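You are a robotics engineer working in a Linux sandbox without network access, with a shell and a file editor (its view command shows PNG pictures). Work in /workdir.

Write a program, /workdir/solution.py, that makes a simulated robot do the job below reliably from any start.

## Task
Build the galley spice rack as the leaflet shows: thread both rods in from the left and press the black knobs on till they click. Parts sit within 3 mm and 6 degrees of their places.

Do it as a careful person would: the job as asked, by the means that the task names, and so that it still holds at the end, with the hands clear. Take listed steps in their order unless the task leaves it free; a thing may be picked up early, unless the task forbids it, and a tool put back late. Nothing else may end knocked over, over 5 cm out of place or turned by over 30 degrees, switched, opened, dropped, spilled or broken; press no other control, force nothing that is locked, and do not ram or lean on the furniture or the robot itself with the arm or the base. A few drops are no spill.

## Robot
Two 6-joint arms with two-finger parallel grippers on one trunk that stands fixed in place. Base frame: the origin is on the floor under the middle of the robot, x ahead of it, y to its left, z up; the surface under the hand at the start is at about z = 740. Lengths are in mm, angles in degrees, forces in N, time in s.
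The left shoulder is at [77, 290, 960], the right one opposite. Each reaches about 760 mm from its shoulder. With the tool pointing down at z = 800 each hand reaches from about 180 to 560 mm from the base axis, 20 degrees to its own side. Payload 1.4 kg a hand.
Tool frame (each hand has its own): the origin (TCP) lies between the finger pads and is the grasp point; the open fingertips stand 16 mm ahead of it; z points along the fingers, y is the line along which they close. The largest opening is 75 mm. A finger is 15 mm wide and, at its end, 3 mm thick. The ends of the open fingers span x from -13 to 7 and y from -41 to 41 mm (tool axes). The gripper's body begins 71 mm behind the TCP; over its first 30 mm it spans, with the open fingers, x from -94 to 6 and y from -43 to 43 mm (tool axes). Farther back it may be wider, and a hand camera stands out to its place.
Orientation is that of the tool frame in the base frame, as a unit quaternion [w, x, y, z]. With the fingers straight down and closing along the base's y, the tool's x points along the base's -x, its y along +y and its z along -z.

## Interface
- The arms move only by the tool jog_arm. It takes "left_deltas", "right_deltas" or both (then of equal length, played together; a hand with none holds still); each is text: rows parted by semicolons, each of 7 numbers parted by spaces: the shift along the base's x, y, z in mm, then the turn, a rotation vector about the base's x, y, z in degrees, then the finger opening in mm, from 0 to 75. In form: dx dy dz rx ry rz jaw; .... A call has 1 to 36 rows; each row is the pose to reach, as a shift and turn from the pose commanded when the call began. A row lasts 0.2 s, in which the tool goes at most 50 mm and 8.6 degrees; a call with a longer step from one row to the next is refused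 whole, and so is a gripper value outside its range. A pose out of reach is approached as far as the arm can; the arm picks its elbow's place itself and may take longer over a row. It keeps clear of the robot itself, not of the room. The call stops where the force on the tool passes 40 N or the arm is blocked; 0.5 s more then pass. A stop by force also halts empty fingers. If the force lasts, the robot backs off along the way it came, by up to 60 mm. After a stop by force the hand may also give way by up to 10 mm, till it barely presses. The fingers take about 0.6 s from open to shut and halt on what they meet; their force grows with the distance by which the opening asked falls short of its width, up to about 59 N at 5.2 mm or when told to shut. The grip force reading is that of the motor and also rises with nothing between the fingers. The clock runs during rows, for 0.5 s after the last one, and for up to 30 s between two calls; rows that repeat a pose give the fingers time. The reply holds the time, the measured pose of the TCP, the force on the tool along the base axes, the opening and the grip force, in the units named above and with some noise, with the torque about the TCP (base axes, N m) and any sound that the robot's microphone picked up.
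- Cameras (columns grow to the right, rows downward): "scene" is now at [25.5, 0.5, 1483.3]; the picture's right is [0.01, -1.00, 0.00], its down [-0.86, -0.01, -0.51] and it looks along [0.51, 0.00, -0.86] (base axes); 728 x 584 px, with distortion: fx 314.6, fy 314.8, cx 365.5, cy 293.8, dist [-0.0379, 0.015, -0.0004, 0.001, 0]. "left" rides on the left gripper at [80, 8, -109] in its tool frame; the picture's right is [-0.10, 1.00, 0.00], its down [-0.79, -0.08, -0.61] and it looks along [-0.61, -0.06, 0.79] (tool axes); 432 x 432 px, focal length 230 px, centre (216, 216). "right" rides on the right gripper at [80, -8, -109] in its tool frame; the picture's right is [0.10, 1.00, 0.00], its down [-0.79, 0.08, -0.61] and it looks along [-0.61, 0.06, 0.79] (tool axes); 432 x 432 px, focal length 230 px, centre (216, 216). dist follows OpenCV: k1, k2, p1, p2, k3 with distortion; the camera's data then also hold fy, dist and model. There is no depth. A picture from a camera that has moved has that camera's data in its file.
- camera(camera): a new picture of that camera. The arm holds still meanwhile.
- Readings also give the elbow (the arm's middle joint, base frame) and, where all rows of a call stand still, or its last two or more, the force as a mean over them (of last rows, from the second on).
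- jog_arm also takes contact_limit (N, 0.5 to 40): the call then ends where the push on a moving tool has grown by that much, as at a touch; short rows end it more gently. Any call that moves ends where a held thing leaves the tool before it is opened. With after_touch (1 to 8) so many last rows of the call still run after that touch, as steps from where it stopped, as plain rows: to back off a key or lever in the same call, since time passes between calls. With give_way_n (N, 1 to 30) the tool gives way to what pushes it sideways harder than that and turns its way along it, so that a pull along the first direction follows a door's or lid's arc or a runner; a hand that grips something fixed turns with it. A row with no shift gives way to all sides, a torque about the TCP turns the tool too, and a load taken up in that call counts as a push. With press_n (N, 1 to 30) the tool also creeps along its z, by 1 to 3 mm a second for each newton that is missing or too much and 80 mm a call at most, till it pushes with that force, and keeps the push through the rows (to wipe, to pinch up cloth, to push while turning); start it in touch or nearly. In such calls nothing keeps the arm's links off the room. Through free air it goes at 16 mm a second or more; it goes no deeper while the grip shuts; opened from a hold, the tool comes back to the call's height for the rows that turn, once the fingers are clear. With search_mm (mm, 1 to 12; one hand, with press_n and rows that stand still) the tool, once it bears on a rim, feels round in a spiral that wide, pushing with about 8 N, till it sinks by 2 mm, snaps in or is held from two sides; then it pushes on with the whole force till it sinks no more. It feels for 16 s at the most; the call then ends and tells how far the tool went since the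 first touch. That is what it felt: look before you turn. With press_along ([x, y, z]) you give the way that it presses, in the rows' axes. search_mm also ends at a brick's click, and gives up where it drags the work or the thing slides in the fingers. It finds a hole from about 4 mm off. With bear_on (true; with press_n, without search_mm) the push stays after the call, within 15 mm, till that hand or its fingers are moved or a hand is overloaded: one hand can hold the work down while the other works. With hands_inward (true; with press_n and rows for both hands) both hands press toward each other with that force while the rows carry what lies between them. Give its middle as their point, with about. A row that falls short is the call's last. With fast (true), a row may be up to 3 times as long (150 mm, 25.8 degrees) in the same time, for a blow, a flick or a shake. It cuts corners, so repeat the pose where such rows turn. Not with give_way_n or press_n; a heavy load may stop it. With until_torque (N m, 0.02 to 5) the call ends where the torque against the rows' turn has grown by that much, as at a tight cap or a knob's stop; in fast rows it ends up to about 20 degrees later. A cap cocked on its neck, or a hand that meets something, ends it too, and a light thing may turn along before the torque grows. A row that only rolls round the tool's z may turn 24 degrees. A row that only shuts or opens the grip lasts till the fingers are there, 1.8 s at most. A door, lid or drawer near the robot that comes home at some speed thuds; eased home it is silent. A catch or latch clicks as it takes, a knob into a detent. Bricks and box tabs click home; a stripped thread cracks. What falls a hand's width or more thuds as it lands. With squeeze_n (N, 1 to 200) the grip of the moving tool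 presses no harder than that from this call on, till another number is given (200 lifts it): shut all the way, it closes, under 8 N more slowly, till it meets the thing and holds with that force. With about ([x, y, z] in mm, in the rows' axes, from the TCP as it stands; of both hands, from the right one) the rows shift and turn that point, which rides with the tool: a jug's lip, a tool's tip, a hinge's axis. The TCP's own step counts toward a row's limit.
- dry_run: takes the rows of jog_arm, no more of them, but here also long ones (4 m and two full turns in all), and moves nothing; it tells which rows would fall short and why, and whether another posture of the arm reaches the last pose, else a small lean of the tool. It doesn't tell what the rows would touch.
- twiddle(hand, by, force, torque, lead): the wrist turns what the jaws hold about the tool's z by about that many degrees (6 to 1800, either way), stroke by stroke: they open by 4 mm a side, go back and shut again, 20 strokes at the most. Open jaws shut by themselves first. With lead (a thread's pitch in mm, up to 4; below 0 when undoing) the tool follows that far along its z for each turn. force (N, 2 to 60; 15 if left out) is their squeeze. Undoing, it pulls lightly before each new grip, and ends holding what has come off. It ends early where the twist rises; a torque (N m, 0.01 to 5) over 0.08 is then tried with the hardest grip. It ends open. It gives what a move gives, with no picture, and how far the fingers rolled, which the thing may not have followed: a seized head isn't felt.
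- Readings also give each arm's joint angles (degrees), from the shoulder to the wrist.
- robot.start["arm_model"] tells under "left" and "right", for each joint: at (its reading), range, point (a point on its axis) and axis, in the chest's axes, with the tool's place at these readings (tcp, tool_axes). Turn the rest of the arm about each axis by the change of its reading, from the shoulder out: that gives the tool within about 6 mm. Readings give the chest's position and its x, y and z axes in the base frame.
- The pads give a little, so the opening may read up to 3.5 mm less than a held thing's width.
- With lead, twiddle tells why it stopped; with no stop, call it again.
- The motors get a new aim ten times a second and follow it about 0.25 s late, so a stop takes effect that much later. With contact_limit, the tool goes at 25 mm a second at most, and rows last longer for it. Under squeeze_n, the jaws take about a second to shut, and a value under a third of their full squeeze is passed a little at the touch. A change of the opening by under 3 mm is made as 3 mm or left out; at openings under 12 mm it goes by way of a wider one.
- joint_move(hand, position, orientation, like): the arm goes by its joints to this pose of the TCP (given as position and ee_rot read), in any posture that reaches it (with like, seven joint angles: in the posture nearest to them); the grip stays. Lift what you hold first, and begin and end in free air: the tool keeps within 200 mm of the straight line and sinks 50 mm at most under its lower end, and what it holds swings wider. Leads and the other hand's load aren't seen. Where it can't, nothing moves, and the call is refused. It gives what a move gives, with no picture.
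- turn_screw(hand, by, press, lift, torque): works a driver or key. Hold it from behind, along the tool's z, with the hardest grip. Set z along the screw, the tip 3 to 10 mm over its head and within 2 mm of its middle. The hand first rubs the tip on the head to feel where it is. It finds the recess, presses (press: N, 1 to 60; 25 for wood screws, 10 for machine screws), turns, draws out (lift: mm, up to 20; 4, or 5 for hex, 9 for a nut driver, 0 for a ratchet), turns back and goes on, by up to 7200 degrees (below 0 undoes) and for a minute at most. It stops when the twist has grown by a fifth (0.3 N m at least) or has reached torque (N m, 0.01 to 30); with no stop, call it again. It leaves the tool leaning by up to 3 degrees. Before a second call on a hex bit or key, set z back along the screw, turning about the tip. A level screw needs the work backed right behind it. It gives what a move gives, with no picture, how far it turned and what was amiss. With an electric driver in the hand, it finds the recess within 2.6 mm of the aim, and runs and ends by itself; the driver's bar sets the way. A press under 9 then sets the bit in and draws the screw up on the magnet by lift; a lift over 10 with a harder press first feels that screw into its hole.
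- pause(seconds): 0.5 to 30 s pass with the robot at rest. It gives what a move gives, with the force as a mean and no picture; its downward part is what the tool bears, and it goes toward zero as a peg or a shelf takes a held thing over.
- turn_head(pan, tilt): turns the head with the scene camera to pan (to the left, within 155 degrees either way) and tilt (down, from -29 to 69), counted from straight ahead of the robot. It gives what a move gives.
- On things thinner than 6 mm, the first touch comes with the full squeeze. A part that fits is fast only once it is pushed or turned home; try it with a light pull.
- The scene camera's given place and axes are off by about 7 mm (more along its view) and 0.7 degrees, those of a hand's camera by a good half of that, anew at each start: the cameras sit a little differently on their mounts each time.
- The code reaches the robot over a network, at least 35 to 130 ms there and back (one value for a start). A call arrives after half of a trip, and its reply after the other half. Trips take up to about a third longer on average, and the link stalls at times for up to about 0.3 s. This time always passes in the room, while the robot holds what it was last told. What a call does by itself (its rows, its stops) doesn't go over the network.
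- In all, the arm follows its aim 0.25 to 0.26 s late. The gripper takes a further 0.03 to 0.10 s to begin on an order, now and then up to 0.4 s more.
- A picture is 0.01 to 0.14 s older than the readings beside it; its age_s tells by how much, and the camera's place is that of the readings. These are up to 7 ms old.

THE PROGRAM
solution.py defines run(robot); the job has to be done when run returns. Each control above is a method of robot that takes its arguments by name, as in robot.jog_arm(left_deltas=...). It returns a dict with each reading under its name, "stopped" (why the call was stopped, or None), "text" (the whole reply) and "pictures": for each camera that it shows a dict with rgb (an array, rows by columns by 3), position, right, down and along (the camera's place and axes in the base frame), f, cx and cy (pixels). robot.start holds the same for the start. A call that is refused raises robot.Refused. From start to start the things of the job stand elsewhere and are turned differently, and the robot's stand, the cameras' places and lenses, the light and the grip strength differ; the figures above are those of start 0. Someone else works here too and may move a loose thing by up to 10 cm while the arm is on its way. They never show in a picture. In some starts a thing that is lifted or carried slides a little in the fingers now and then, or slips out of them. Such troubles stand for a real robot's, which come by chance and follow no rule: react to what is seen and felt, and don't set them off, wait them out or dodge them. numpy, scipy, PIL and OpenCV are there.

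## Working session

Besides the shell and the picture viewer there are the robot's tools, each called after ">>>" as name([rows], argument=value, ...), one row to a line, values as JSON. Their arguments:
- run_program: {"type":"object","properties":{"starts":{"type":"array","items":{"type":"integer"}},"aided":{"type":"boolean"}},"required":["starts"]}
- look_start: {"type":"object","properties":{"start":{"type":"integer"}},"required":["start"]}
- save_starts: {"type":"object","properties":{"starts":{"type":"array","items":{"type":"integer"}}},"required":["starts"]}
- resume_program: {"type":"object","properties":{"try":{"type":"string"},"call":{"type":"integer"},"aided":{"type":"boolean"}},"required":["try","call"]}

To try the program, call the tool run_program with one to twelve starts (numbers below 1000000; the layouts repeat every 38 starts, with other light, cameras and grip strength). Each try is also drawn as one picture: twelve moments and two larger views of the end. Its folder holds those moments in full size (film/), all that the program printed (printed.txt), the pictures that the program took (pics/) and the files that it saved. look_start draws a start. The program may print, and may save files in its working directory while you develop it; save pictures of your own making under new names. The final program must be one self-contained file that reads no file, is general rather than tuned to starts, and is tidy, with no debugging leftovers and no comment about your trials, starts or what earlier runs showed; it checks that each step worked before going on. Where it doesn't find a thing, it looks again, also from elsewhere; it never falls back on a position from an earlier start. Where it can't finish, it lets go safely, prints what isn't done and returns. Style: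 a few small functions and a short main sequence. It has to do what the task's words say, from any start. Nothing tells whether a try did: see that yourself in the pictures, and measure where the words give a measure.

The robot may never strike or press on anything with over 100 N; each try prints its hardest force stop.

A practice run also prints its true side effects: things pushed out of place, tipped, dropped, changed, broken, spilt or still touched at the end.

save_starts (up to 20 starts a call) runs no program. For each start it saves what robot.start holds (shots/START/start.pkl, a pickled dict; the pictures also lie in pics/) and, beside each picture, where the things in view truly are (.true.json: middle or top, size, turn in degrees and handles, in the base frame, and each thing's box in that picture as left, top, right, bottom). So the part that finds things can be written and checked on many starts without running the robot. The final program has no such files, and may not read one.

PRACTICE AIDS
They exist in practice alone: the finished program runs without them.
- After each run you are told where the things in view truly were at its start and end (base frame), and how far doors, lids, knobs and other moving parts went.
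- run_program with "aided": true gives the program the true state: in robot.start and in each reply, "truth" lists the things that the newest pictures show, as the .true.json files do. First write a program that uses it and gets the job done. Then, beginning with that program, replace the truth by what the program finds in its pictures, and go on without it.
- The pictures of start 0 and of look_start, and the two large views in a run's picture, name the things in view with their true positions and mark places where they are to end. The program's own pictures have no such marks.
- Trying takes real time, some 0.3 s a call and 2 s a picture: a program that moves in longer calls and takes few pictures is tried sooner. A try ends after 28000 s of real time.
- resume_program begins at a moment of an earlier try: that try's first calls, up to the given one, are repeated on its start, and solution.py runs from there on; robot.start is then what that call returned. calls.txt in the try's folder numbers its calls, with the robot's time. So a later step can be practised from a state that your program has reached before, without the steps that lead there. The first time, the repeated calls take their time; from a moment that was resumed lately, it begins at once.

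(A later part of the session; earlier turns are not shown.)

```bash
cd /workdir; wc -l src/*.py dev/*.py; cat mk.sh
```

```text
   159 src/a_core.py
   160 src/b_shapes.py
   160 src/c_look.py
   145 src/d_belief.py
    79 src/e_match.py
   128 src/f_world.py
   297 src/g_hand.py
   126 src/h_survey.py
    81 src/i_base.py
   114 src/j_plan.py
   117 src/k_take.py
    69 src/l_fit.py
    63 dev/ba.py
    57 dev/cal.py
    10 dev/crop.py
    78 dev/dv.py
     7 dev/e1.py
     3 dev/e2.py
    15 dev/e3.py
     5 dev/e4.py
    16 dev/e5.py
    29 dev/e6.py
     8 dev/e7.py
    14 dev/e8.py
    27 dev/ex1.py
    36 dev/ex2.py
    20 dev/ex3.py
    37 dev/ex4.py
    37 dev/exlib.py
    18 dev/fake.py
    14 dev/grid.py
    37 dev/kcal.py
    30 dev/kcal2.py
    29 dev/kin.py
    19 dev/ld.py
    17 dev/lk.py
    12 dev/mont.py
    46 dev/off.py
    12 dev/ov.py
    25 dev/p1.py
    19 dev/p2.py
    10 dev/p3.py
    50 dev/par.py
    27 dev/plotlay.py
    18 dev/t1.py
    30 dev/t2.py
    10 dev/tr.py
  2520 total
#!/bin/bash
cd /workdir; cat src/[a-y]_*.py dev/dv.py $1 > solution.py
```

```bash
cd /workdir; cat src/a_core.py src/b_shapes.py
```

```text
"""Builds the galley spice rack: base, three uprights, back board, two rods, two knobs."""
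import collections
import contextlib
import functools
import itertools

import cv2
import numpy as np
from scipy.linalg import block_diag
from scipy.ndimage import minimum_filter
from scipy.spatial import ConvexHull, cKDTree
from scipy.spatial.transform import Rotation

TABLE = 740.0
EX, EY, EZ = np.eye(3)


class Trouble(Exception):
    """A step did not work out."""


class NoWay(Trouble):
    """An arm can't get to a pose."""


class Lost(Trouble):
    """A thing is not where it was thought to be."""

    def __init__(self, body):
        super().__init__(f"the {body.name} is not where it was")
        self.body = body


# ---------------------------------------------------------------- poses (4 x 4, mm, degrees)

def unit(v):
    return np.asarray(v, float) / (np.linalg.norm(v, axis=-1, keepdims=True) + 1e-12)


def shift(*v):
    T = np.eye(4)
    T[:3, 3] = np.ravel(v)
    return T


def turn(*v):
    T = np.eye(4)
    T[:3, :3] = cv2.Rodrigues(np.radians(np.ravel(v).astype(float)))[0]
    return T


def frame(x, y, z, origin):
    T = np.eye(4)
    T[:3] = np.column_stack([x, y, z, origin])
    return T


def inv(T):
    out = np.eye(4)
    out[:3, :3] = T[:3, :3].T
    out[:3, 3] = -T[:3, 3] @ T[:3, :3]
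    return out


def carry(T, points):
    return np.asarray(points, float) @ T[:3, :3].T + T[:3, 3]


def rotvec(T):
    return np.degrees(Rotation.from_matrix(T[:3, :3]).as_rotvec())


def nudge(step):
    return shift(step[:3]) @ turn(step[3:])


def step_of(T):
    return np.r_[T[:3, 3], rotvec(T)]


def twists(T):
    """Shifts along and turns about the axes of a frame, as motions about the base's origin (6 x 6)."""
    R = T[:3, :3]
    return np.block([[R, np.cross(T[:3, 3], R.T).T * np.pi / 180], [np.zeros((3, 3)), R]])


def gap(A, B):
    """Shift and turn, in base axes, that lead from pose A to pose B."""
    return np.r_[B[:3, 3] - A[:3, 3], rotvec(B[:3, :3] @ A[:3, :3].T)]


def moved(T, step):
    """The pose after a shift and a turn about its own origin, both in base axes."""
    out = turn(step[3:6]) @ T
    out[:3, 3] = T[:3, 3] + step[:3]
    return out


def heading(T):
    return np.degrees(np.arctan2(T[1, 0], T[0, 0]))


def wrap(angle):
    return (angle + 180) % 360 - 180


def standing(x, y, yaw, z=TABLE):
    return shift(x, y, z) @ turn(0, 0, yaw)


def hand_down(point, yaw=0.0, pitch=0.0, roll=0.0):
    """Tool pose with the fingers down; pitch leans them away from the camera's side."""
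    return shift(point) @ turn(0, 0, yaw) @ turn(0, -pitch, 0) @ turn(roll, 0, 0) @ turn(0, 180, 0)


# ---------------------------------------------------------------- kinematics

SIDES = {"left": 1, "right": -1}
LINKS = np.array([[0, 0, 0], [20, 0, 0], [0, 0, 264], [245, 0, 60], [74, 0, 0], [0, 0, 0]], float)
AXES = np.array([EZ, EY, EY, EY, EZ, EX])
FLANGE = frame(-EZ, EY, EX, [166.3, 0, -44])
LOWEST = np.array([-120, -88, -62, -88, -88, -118])
HIGHEST = np.array([120, 118, 85, 88, 88, 118])
MASSES = np.array([0, 1.5, 1.0, 0.45, 0.4, 0.75])
CENTRES = np.array([[0, 0, 0], [0, 0, 132], [122, 0, 30], [50, 0, 20], [20, 0, 0], [80, 0, -15]])


def chain(side, q):
    """Frames of the six joints, then of the tool."""
    T, frames = shift(60, 300 * side, 960), []
    for link, axis, angle in zip(LINKS, AXES, q):
        T = T @ shift(link) @ turn(axis * angle)
        frames.append(T)
    return frames + [T @ FLANGE]


def joints_for(side, T):
    """Joint angles for a tool pose, or None where it is beyond the arm's length."""
    wrist = T @ inv(FLANGE)
    x, y, z = wrist[:3, 3] - [60, 300 * side, 960]
    swing = np.arctan2(y, x)
    M = (turn(0, 0, -np.degrees(swing)) @ wrist)[:3, :3]
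    slope = np.arctan2(-M[2, 0], M[0, 0])
    out, up = np.hypot(x, y) - 20 - 74 * np.cos(slope), z + 74 * np.sin(slope)
    span, fore = np.hypot(out, up), np.hypot(245, 60)
    if not 20 < span < 264 + fore:
        return None
    shoulder = np.arctan2(out, up) - np.arccos((264 ** 2 + span ** 2 - fore ** 2) / (528 * span))
    forearm = np.arctan2(264 * np.cos(shoulder) - up, out - 264 * np.sin(shoulder)) + np.arctan2(60, 245)
    return wrap(np.degrees([swing, shoulder, forearm - shoulder, slope - forearm,
                            np.arcsin(np.clip(M[1, 0], -1, 1)), np.arctan2(-M[1, 2], M[1, 1])]))


def weight_torques(frames):
    """What the arm's own weight puts on each joint, in N m."""
    frames = np.array(frames[:6])
    moments = np.einsum("kij,kj->ki", frames, np.c_[CENTRES, np.ones(6)])[:, :3] * MASSES[:, None]
    levers = moments[::-1].cumsum(0)[::-1] - frames[:, :3, 3] * MASSES[::-1].cumsum()[::-1, None]
    return (np.cross(levers, -9.81e-3 * EZ) * np.einsum("kij,kj->ki", frames[:, :3, :3], AXES)).sum(1)


# ---------------------------------------------------------------- shapes of the parts

ALONG_X = frame(EY, EZ, EX, [0, 0, 0])
ALONG_Y = frame(EX, EZ, -EY, [0, 0, 0])
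SLOTS = (-100, 0, 100)


def oblong(u0, u1, v0, v1):
    return [(u0, v0), (u1, v0), (u1, v1), (u0, v1)]


def ring(radius, u=0.0, v=0.0, n=24):
    a = (np.arange(n) + 0.5) * 2 * np.pi / n
    return np.c_[u + radius * np.cos(a), v + radius * np.sin(a)]


def raised(outline, level, T=np.eye(4)):
    return carry(T, np.c_[outline, np.full(len(outline), level)])


def spanned(corners):
    """Points on the lines between the corners of a block."""
    return np.vstack([np.linspace(a, b, 6)[1:-1] for a, b in itertools.combinations(corners, 2)])


class Shape:
    """Sample points on a thing's edges, and convex blocks that fill it."""

    def __init__(self, stuff, spacing=3.0):
        self.stuff, self.spacing = stuff, spacing
        self.rows, self.blocks = [], []

    def edge(self, a, b, face1, face2, smooth=False):
        length = np.linalg.norm(b - a)
        n = max(1, int(round(length / self.spacing)))
        for k in range(n):
            self.rows.append([*(a + (b - a) * (k + 0.5) / n), *unit(b - a), *face1, *face2, length / n, smooth])

    def loft(self, low, high, axis, ends, sides):
        """The edges of a solid between two outlines (anticlockwise; clockwise for a hole)."""
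        faces = unit(np.cross(np.roll(low, -1, 0) - low, high - low))
        for k, face in enumerate(faces):
            after = (k + 1) % len(faces)
            if ends[0]:
                self.edge(low[k], low[after], -axis, face)
            if ends[1]:
                self.edge(high[k], high[after], axis, face)
            if sides:
                self.edge(low[k], high[k], faces[k - 1], face, sides == "smooth")
        return self

    def prism(self, outline, lo, hi, T=np.eye(4), ends=(1, 1), sides="sharp", pieces=None):
        for piece in [outline] if pieces is None else pieces:
            self.block(np.r_[raised(piece, lo, T), raised(piece, hi, T)])
        return self.loft(raised(outline, lo, T), raised(outline, hi, T), T[:3, 2], ends, sides)

    def hole(self, outline, lo, hi, T=np.eye(4), ends=(1, 1)):
        return self.prism(outline[::-1], lo, hi, T, ends, sides=None, pieces=[])

    def block(self, corners):
        hull = ConvexHull(corners)
        self.blocks.append((np.unique(hull.equations.round(5), axis=0), hull.points[hull.vertices]))
        return self

    def box(self, *ranges):
        return self.block(list(itertools.product(*ranges)))

    def done(self):
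        rows = np.array(self.rows).reshape(-1, 14)
        self.points, self.tangents, self.face1, self.face2 = (rows[:, k:k + 3] for k in (0, 3, 6, 9))
        self.lengths, self.smooth = rows[:, 12], rows[:, 13] > 0
        self.corners = np.vstack([corners for _, corners in self.blocks])
        self.low, self.high = self.corners.min(0), self.corners.max(0)
        self.middle = (self.low + self.high) / 2
        self.probes = np.vstack([self.corners, self.points[::3]] + [spanned(c) for _, c in self.blocks if not self.rows])
        return self


def base_shape():
    """x along it, y toward its back, origin under its middle."""
    shape = Shape("wood").prism(oblong(-118, 118, -44, 44), 0, 18)
    for x in SLOTS:
        shape.hole(oblong(x - 4.5, x + 4.5, -26, 14), 0, 18, ends=(0, 1))
    return shape.done()


def upright_shape():
    """Axes as the base's, origin at the height of its shoulders."""
    front = [(24.2, 82), (23, 85), (-29, 85), (-41, 73)]
    back = [(41, 0), (41, 85), (33, 85), (31.8, 82)]
    outline = [(-41, 0), (-26, 0), (-26, -16), (14, -16), (14, 0), *back, (31.8, 45), (24.2, 45), *front]
    pieces = [[(-41, 0), (24.2, 0), *front], oblong(0, 41, 0, 45), [(31.8, 0), *back], oblong(-26, 14, -16, 5)]
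    shape = Shape("wood").prism(outline, -4.5, 4.5, ALONG_X, pieces=pieces)
    for z in (28, 60):
        shape.hole(ring(5.5, -28, z, 16), -4.5, 4.5, ALONG_X)
    return shape.done()


def board_shape():
    notch = [(-7.1, 0), (-5.1, 4), (-5.1, 45), (5.1, 45), (5.1, 4), (7.1, 0)]
    outline = [(-118, 0), *[(x + u, v) for x in SLOTS for u, v in notch], (118, 0), (118, 85), (-118, 85)]
    tabs = [(-118, -105.1), (-94.9, -5.1), (5.1, 94.9), (105.1, 118)]
    pieces = [oblong(-118, 118, 45, 85)] + [oblong(a, b, 0, 85) for a, b in tabs]
    return Shape("wood").prism(outline, -3.5, 3.5, ALONG_Y, pieces=pieces).done()


def rod_shape():
    """x from the head to the tip, origin in its middle."""
    shape = Shape("steel").prism(ring(9), -113.5, -108.5, ALONG_X, sides="smooth")
    shape.prism(ring(4.8), -108.5, 102, ALONG_X, ends=(0, 1), sides="smooth")
    shape.prism(ring(2.8), 102, 111, ALONG_X, ends=(0, 0), sides="smooth")
    return shape.prism(ring(1.5, n=12), 111, 113.5, ALONG_X, ends=(0, 1), sides=None).done()


def knob_shape():
    """x out of its bore, origin in its middle."""
    shape = Shape("black", 2.0).prism(ring(10.1, n=8), -10, 10, ALONG_X)
    return shape.hole(ring(3.2, n=12), -10, 10, ALONG_X, ends=(0, 1)).done()


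def grooved(shape, half, height, grooves, floor, lo, hi):
    """Adds a bar along x with grooves (from y, to y) in its top."""
    top = [p for a, b in grooves[::-1] for p in ((b, height), (b, floor), (a, floor), (a, height))]
    walls = np.reshape([-half, *np.ravel(grooves), half], (-1, 2))
    pieces = [oblong(-half, half, 0, floor)] + [oblong(a, b, 0, height) for a, b in walls]
    return shape.prism([(-half, 0), (half, 0), (half, height), *top, (-half, height)], lo, hi, ALONG_X, pieces=pieces)


def rest_shape():
    shape = Shape("wood").prism(oblong(-15, 15, 0, 6), -65, 65, ALONG_X, ends=(0, 0))
    for x in (-70, 70):
        grooved(shape, 40, 22, [(-30, -18), (18, 30)], 16, x - 5, x + 5)
    return shape.done()


FINGER = [(-64, -60, 28), (-50, -48, 23.8), (-11, -25.8, 7.6), (16, -6.8, 2.8)]


@functools.lru_cache(None)
def gripper_shape(opening):
    """In tool axes. FINGER lists sections of a finger: z, x of its back edge, thickness."""
    shape = Shape("black", 2.0)
    for side in (-1, 1):
        cuts = [raised(oblong(x, 6.8, *sorted([side * opening / 2, side * (opening / 2 + t)])), z) for z, x, t in FINGER]
        for low, high in zip(cuts, cuts[1:]):
            shape.block(np.r_[low, high])
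        shape.loft(cuts[2], cuts[3], EZ, (0, 1), "sharp")
    half = max(48, opening / 2 + 30)
    return shape.box((-94, 9), (-half, half), (-101, -62)).box((-80, 5), (-38, 38), (-200, -101)).done()


BASE, UPRIGHT, BOARD, ROD, KNOB = base_shape(), upright_shape(), board_shape(), rod_shape(), knob_shape()
UPRIGHT_HOLDER = Shape("wood").prism(oblong(-75, 75, -30, 30), 0, 23).done()
BOARD_HOLDER = grooved(Shape("wood"), 25, 24, [(-4.5, 4.5)], 6, -80, 80).done()
ROD_REST = rest_shape()
CAMERA = Shape("black").box((-25, 25), (-25, 60), (-32, 4)).done()
WRIST = Shape("black").box((-35, 105), (-38, 38), (-38, 45)).done()
FOREARM = Shape("black").box((0, 250), (-38, 38), (10, 95)).done()
```

```bash
cd /workdir; cat src/g_hand.py
```

```text
# ---------------------------------------------------------------- keeping clear

def distances(points, shape):
    """For each point how far it is from a shape at least; below 0 inside."""
    return np.min([(points @ planes[:, :3].T + planes[:, 3]).max(1) for planes, _ in shape.blocks], 0)


def separation(movers, things, enough=40.0):
    """The least distance between two lists of placed shapes, up to what is enough."""
    least = enough
    for (a, A), (b, B) in itertools.product(movers, things):
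        relative = inv(B) @ A
        corners = carry(relative, a.corners)
        if np.maximum(corners.min(0) - b.high, b.low - corners.max(0)).max() < least:
            least = min(least, max(min(distances(carry(relative, a.probes), b).min(),
                                       distances(carry(inv(relative), b.probes), a).min()), -99))
    return least


def line(A, B, step):
    """Poses from A (left out) to B, at most this many mm and half as many degrees apart."""
    way = gap(A, B)
    n = int(max(np.linalg.norm(way[:3]), 2 * np.linalg.norm(way[3:])) / step) + 1
    return [moved(A, way * k / n) for k in range(1, n + 1)]


def sweep(a, b, step):
    n = int(np.abs(b - a).max() / step) + 1
    return [a + (b - a) * k / n for k in range(1, n + 1)]


def grown_path(start, goal, clear):
    """Grows trees of clear joint angles from both ends until they meet."""
    def grow(tree, target):
        path = min(tree, key=lambda path: np.linalg.norm((path[-1] - target) * [1, 1, 1, 0.7, 0.6, 0.3]))
        for q in itertools.takewhile(clear, sweep(path[-1], target, 3)):
            tree.append(path := path + [q])
        return path
    trees = [[start]], [[goal]]
    for k in range(160):
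        target = np.clip((start, goal)[k % 2] + RANDOM.normal([0, -15, -5, 10, 0, 0], 30), LOWEST + 2, HIGHEST - 2)
        first = grow(trees[k % 2], target)
        second = grow(trees[1 - k % 2], first[-1])
        if np.allclose(first[-1], second[-1]):
            return (first + second[::-1])[::1 - 2 * (k % 2)][1:]


# ---------------------------------------------------------------- moving an arm

STIFFNESS = np.array([80, 80, 80, 10, 10, 10]) * np.pi / 180
FRICTION = np.array([0.25, 0.2, 1.0, 1.0, 0.9, 0.75])
LOAD_FRICTION = np.array([0, 0.13, 0, 0, 0, 0])
SAG = np.array([0, -0.25, -0.25, 0, 0, 0])
CLOSE = np.array([0.05, 0.05, 0.08, 0.1, 0.1, 0.15])


def drive(paths, speed=1.0, **options):
    """Commands lists of motor angles, one list for each hand. False if the robot stopped on the way."""
    hands, rows = list(paths), []
    last = [hand.aim for hand in hands]
    for angles in zip(*paths.values()):
        ways = [gap(T, chain(hand.side, q)[-1]) for hand, q, T in zip(hands, angles, last)]
        n = int(max(max(np.linalg.norm(w[:3]) / 48, np.linalg.norm(w[3:]) / 8.3) for w in ways) / speed) + 1
        rows += [[moved(T, w * k / n) for T, w in zip(last, ways)] for k in range(1, n + 1)]
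        last = rows[-1]
    while rows:
        n = -(-len(rows) // -(-len(rows) // 36))
        while any(np.linalg.norm(gap(hand.aim, T)[3:]) > 170 for row in rows[:n] for hand, T in zip(hands, row)):
            n -= 1
        texts = {hand.name + "_deltas": ";".join(" ".join(f"{v:.3f}" for v in (*gap(hand.aim, row[k]), hand.jaw))
                                                 for row in rows[:n]) for k, hand in enumerate(hands)}
        reply = hands[0].robot.jog_arm(**texts, **options)
        for hand in (hands[0], hands[0].other):
            hand.take(reply)
        if reply["stopped"] or "out of reach" in reply["text"]:
            for hand in hands:
                hand.rebase(1.0)
            return False
        for hand, T in zip(hands, rows[n - 1]):
            hand.aim = T
        rows = rows[n:]
    return True


class Hand(Linkage):
    """An arm with its gripper and camera. All poses that it is given are true ones."""

    def __init__(self, robot, world, name):
        super().__init__(world, SIDES[name])
        self.robot, self.world, self.name = robot, world, name
        self.other, self.load, self.force = None, None, np.zeros(3)
        self.gripper = world.add("gripper", None, np.eye(4), [0.3, 0.15, 0.3, 0.1, 0.1, 0.1], self)
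        self.take(robot.start)
        self.aim, self.wish, self.jaw = self.reading, self.q, self.width
        self.friction, self.sense, self.doubt = FRICTION, np.zeros(6), np.tile(np.eye(2) * 0.2 ** 2, (6, 1, 1))
        shot = robot.start["pictures"][name]
        mount = inv(self.reading) @ frame(shot["right"], shot["down"], shot["along"], shot["position"])
        self.camera = Body(world, "camera", CAMERA, nudge(step_of(mount)), [3, 3, 6, 0.45, 0.45, 0.45], self)
        self.tint = table_tint(shot["rgb"])
        self.picture = Picture(shot, self.tint)

    def take(self, reply):
        w, *v = reply[self.name + "_ee_rot"]
        self.reading = shift(reply[self.name + "_position"])
        self.reading[:3, :3] = Rotation.from_quat([*v, w]).as_matrix()
        self.width, self.reply = reply[self.name + "_gripper_width"], reply
        self.gripper.shape = gripper_shape(round(self.width))
        self.turn_to(joints_for(self.side, self.reading))

    def rebase(self, doubt):
        """Notes that the robot now commands about the pose that it has reached."""
        self.aim, self.wish, self.force = self.reading, self.q, np.zeros(3)
        self.doubt[:, 0, 0] += doubt ** 2

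    def angles(self, T):
        q = self.motors(T)
        if q is None:
            raise Trouble(f"a pose is beyond the {self.name} arm's reach")
        return q

    def frames_at(self, q):
        return self.footing @ chain(self.side, q + self.zeros + self.give * self.torques)

    @property
    def goal(self):
        """The true pose that was last aimed at."""
        return self.frames_at(self.wish)[-1] @ self.slop

    def links(self, frames, jaw=None):
        return [(gripper_shape(round(self.width if jaw is None else jaw)), frames[6]),
                (CAMERA, frames[6] @ self.camera.local), (WRIST, frames[3]), (FOREARM, frames[2])]

    def parts(self, q, jaw=None, load=True):
        frames = self.frames_at(q)
        held = self.world.family(self.load) if load and self.load else []
        return self.links(frames, jaw) + [(body.shape, frames[6] @ inv(self.pose) @ body.pose) for body in held]

    def apart(self, q, enough, other_q=None):
        """How far the two arms are from each other: truly, and by their motors, which the robot's own guard goes by."""
        other, other_q = self.other, self.other.q if other_q is None else other_q
        by_motors = separation(self.links(chain(self.side, q)), other.links(chain(other.side, other_q)), enough)
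        return separation(self.parts(q, load=False), other.parts(other_q, load=False), by_motors)

    def obstacles(self, ignore=()):
        return self.world.fixtures + [(body.shape, body.pose) for body in self.world.known()
                                      if body not in ignore and not body.rides_on(self) and body.name != "gripper"]

    @contextlib.contextmanager
    def imagined(self, T):
        """For a while the belief has the tool at this pose."""
        real, self.q = self.q, self.angles(T)
        self.correct(0)
        yield
        self.q = real
        self.correct(0)

    def clearance(self, T, things, jaw=None, margin=3):
        """How far the arm would be from the things at this pose; far below 0 if it is out of reach."""
        return separation(self.parts(self.motors(T, False), jaw), things) if self.leeway(T) > margin else -99

    def route(self, goal):
        """A way through joint space that keeps clear of everything, or None."""
        things, start = self.obstacles() + self.other.parts(self.other.q, load=False), self.wish

        def room(q):
            return np.array([separation(self.parts(q), things, 23), self.apart(q, 46)])
        ends = [(q, room(q)) for q in (start, goal)]

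        def clear(q):
            return (room(q) > np.min([(22, 45)] + [near - 2 + 0.6 * np.abs(q - end).max() for end, near in ends], 0)).all()
        neutral = np.array([0, -10, 0, 70, 0, 0])
        lifts = [lambda q: q, lambda q: q + [0, -4, -6, 10, 0, 0], lambda q: q + [0, -10, -10, 20, 0, 0],
                 lambda q: q + (neutral - q) * [0, 0.5, 0.5, 0.5, 0, 0], lambda q: q + (neutral - q) * [0, 1, 1, 1, 1, 0]]
        vias = [[lifts[i](start), lifts[j](goal)] for i, j in sorted(itertools.product(range(5), repeat=2), key=sum)]
        for via in vias:
            stops = [start, *np.clip(via, LOWEST + 2, HIGHEST - 2), goal]
            path = [q for a, b in zip(stops, stops[1:]) if (a != b).any() for q in sweep(a, b, 3)]
            if all(clear(path[k]) for k in RANDOM.permutation(len(path))):
                return path or [goal]
        return grown_path(start, goal, clear)

    def lead(self, sense):
        """How far the commands must be ahead of the joints to move them this way (-1, 0 or 1 each) against friction."""
        return SAG + sense * (self.friction + LOAD_FRICTION * np.abs(self.torques))

    def commands(self, path, rest=3):
        """What to command so that the joints follow a path. Joints that need not move are left to their friction."""
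        path = np.array([self.q, *path])
        senses = np.sign(np.diff(path, axis=0)) * (np.abs(path - self.q).max(0) > CLOSE)
        self.wish, self.sense = path[-1], senses[-1]
        return [q + self.lead(sense) for q, sense in zip([*path, *[path[-1]] * rest], [senses[0], *senses, *[senses[-1]] * rest])]

    def learn(self, start, noise):
        """Where the joints came to rest tells of their friction and of the pose that the robot really commands."""
        went = np.where(self.sense != 0, self.sense, np.sign(self.q - start) * (np.abs(self.q - start) > 0.2))
        surprise = self.wish - self.q + self.lead(self.sense) - self.lead(went)
        H = np.c_[-np.abs(went), went]
        self.doubt = self.doubt + np.diag([0.16, 0.025]) ** 2
        PH = np.einsum("jab,jb->ja", self.doubt, H)
        gain = PH / ((PH * H).sum(1) + noise ** 2)[:, None]
        self.doubt = self.doubt - gain[:, :, None] * PH[:, None]
        offset, friction = gain.T * surprise
        self.friction = np.clip(self.friction + friction, FRICTION - 0.45, FRICTION + 0.35)
        self.aim = moved(self.aim, gap(self.reading, chain(self.side, self.q + offset)[-1]))

    def run(self, path, speed=1.0, noise=0.12):
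        """Follows motor angles through free air."""
        start, self.force = self.q, np.zeros(3)
        if not drive({self: self.commands(path)}, speed):
            raise Trouble(f"the {self.name} arm was stopped on its way")
        self.learn(start, noise)

    def travel(self, T, jaw=None):
        """Goes to a pose through free air."""
        self.jaw = self.jaw if jaw is None else jaw
        path = self.route(self.angles(T))
        if path is None:
            raise NoWay(f"the {self.name} arm finds no clear way")
        self.run(path[::-2][::-1], 0.6 if self.load else 0.9, 0.3)

    def glide(self, T, step=8.0):
        """Goes along a straight line through free air."""
        self.run([self.angles(P) for P in line(self.pose, T, step)])

    def poise(self, T, point=(0, 0, 0), within=(0.6, 0.6, 0.8), axes=np.eye(4)):
        """Makes small moves until a point that rides on the tool is where it should be, along the axes of a frame."""
        for attempt in range(9):
            miss = (carry(T, point) - carry(self.pose, point)) @ axes[:3, :3]
            if np.linalg.norm(miss / within) < 1 + attempt / 10 and np.linalg.norm(gap(self.pose, T)[3:]) < 0.7:
                break
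            self.glide(T)
        LOG.append(('poise', attempt, miss))

    def pushing(self, stages, point, step):
        """Commands for straight moves to (pose, force) stages; the force acts at a point that rides on the tool."""
        path, forces, last, force = [], [], self.pose @ shift(point), self.force
        for T, goal in stages:
            poses = line(last, T @ shift(point), step)
            poses += poses[-1:] * int(np.linalg.norm(goal - force) / 4 + 2 - len(poses))
            path += [self.angles(P @ shift(-np.array(point))) for P in poses]
            forces += list(np.linspace(force, goal, len(poses) + 1)[1:])
            last, force = poses[-1], goal
        joints = self.joint_twists()
        give = (joints[:3].T + np.cross(joints[3:].T, last[:3, 3]) * np.pi / 180) * 0.18 / np.pi / STIFFNESS[:, None]
        forces, self.force = [self.force] + forces + [force] * 3, force
        return [q + give @ f for q, f in zip(self.commands(path), forces)]

    def push(self, *stages, point=np.zeros(3), step=1.5):
        """Goes slowly through stages in which it may touch something. Tells how far the point stays from its goal."""
        drive({self: self.pushing(stages, point, step)})
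        miss = carry(stages[-1][0], point) - carry(self.pose, point)
        LOG.append(('say', 'push', miss))
        return miss

    def creep(self, T, step=2.0):
        return self.push((T, np.zeros(3)), step=step)

    def relax(self):
        """Takes away whatever push the arm still has."""
        self.wish, self.force = self.q, np.zeros(3)
        drive({self: [self.q + SAG] * 3})

    def grip(self, jaw):
        """Opens or shuts the fingers and tells the opening."""
        if self.jaw < self.width - 2 < jaw:
            self.relax()
            self.doubt[:, 0, 0] += 0.3 ** 2
        self.jaw = jaw
        drive({self: [joints_for(self.side, self.aim)] * 3})
        return self.width

    def hold(self, part, grip):
        """Notes that the fingers have shut on a part, which now lies flat and midway between them."""
        G = grip.pose @ nudge(step_of(inv(part.pose @ grip.taken) @ self.pose) * [1, 0, 1, 0, 1, 0])
        part.put(inv(G), [1.2, 0.25, 1.2, 0.4, 1.5, 0.4], self, G)
        self.load, self.hold_grip = part, grip

    def look(self):
        """Takes a picture. Tells for each body in view whether it is where it was thought to be."""
        self.picture = Picture(self.robot.camera(camera=self.name)["pictures"][self.name], self.tint)
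        bodies = [body for body in self.world.known() if body.name != "gripper"]
        self.world.screens = self.other.parts(self.other.q)[1:4]
        if self.width > 70 and not self.load:
            self.world.check(self.picture, self.camera, [self.gripper], FLOOR * 2)
        return self.world.observe(self.picture, self.camera, bodies)

    def vantages(self, target, ranges, aside):
        """Clear poses from which the camera has a point in the free part of its picture, off its middle by up to aside."""
        things, mount = self.obstacles(), self.camera.local
        for k in range(4000):
            T = hand_down([0, 0, 0], *RANDOM.uniform([-140, -35, -50], [140, 60, 50]))
            sight = (T @ mount)[:3, :3] @ unit([0, -0.45, 1] + RANDOM.uniform(-1, 1, 3) * [aside, aside / 2, 0])
            T[:3, 3] = target - sight * (RANDOM.uniform(*ranges) + k / 50) - T[:3, :3] @ mount[:3, 3]
            if sight[2] < -0.3 and self.leeway(T) > 6 and self.apart(self.angles(T), 66) > 65 and self.clearance(T, things) > 25:
                yield T
```

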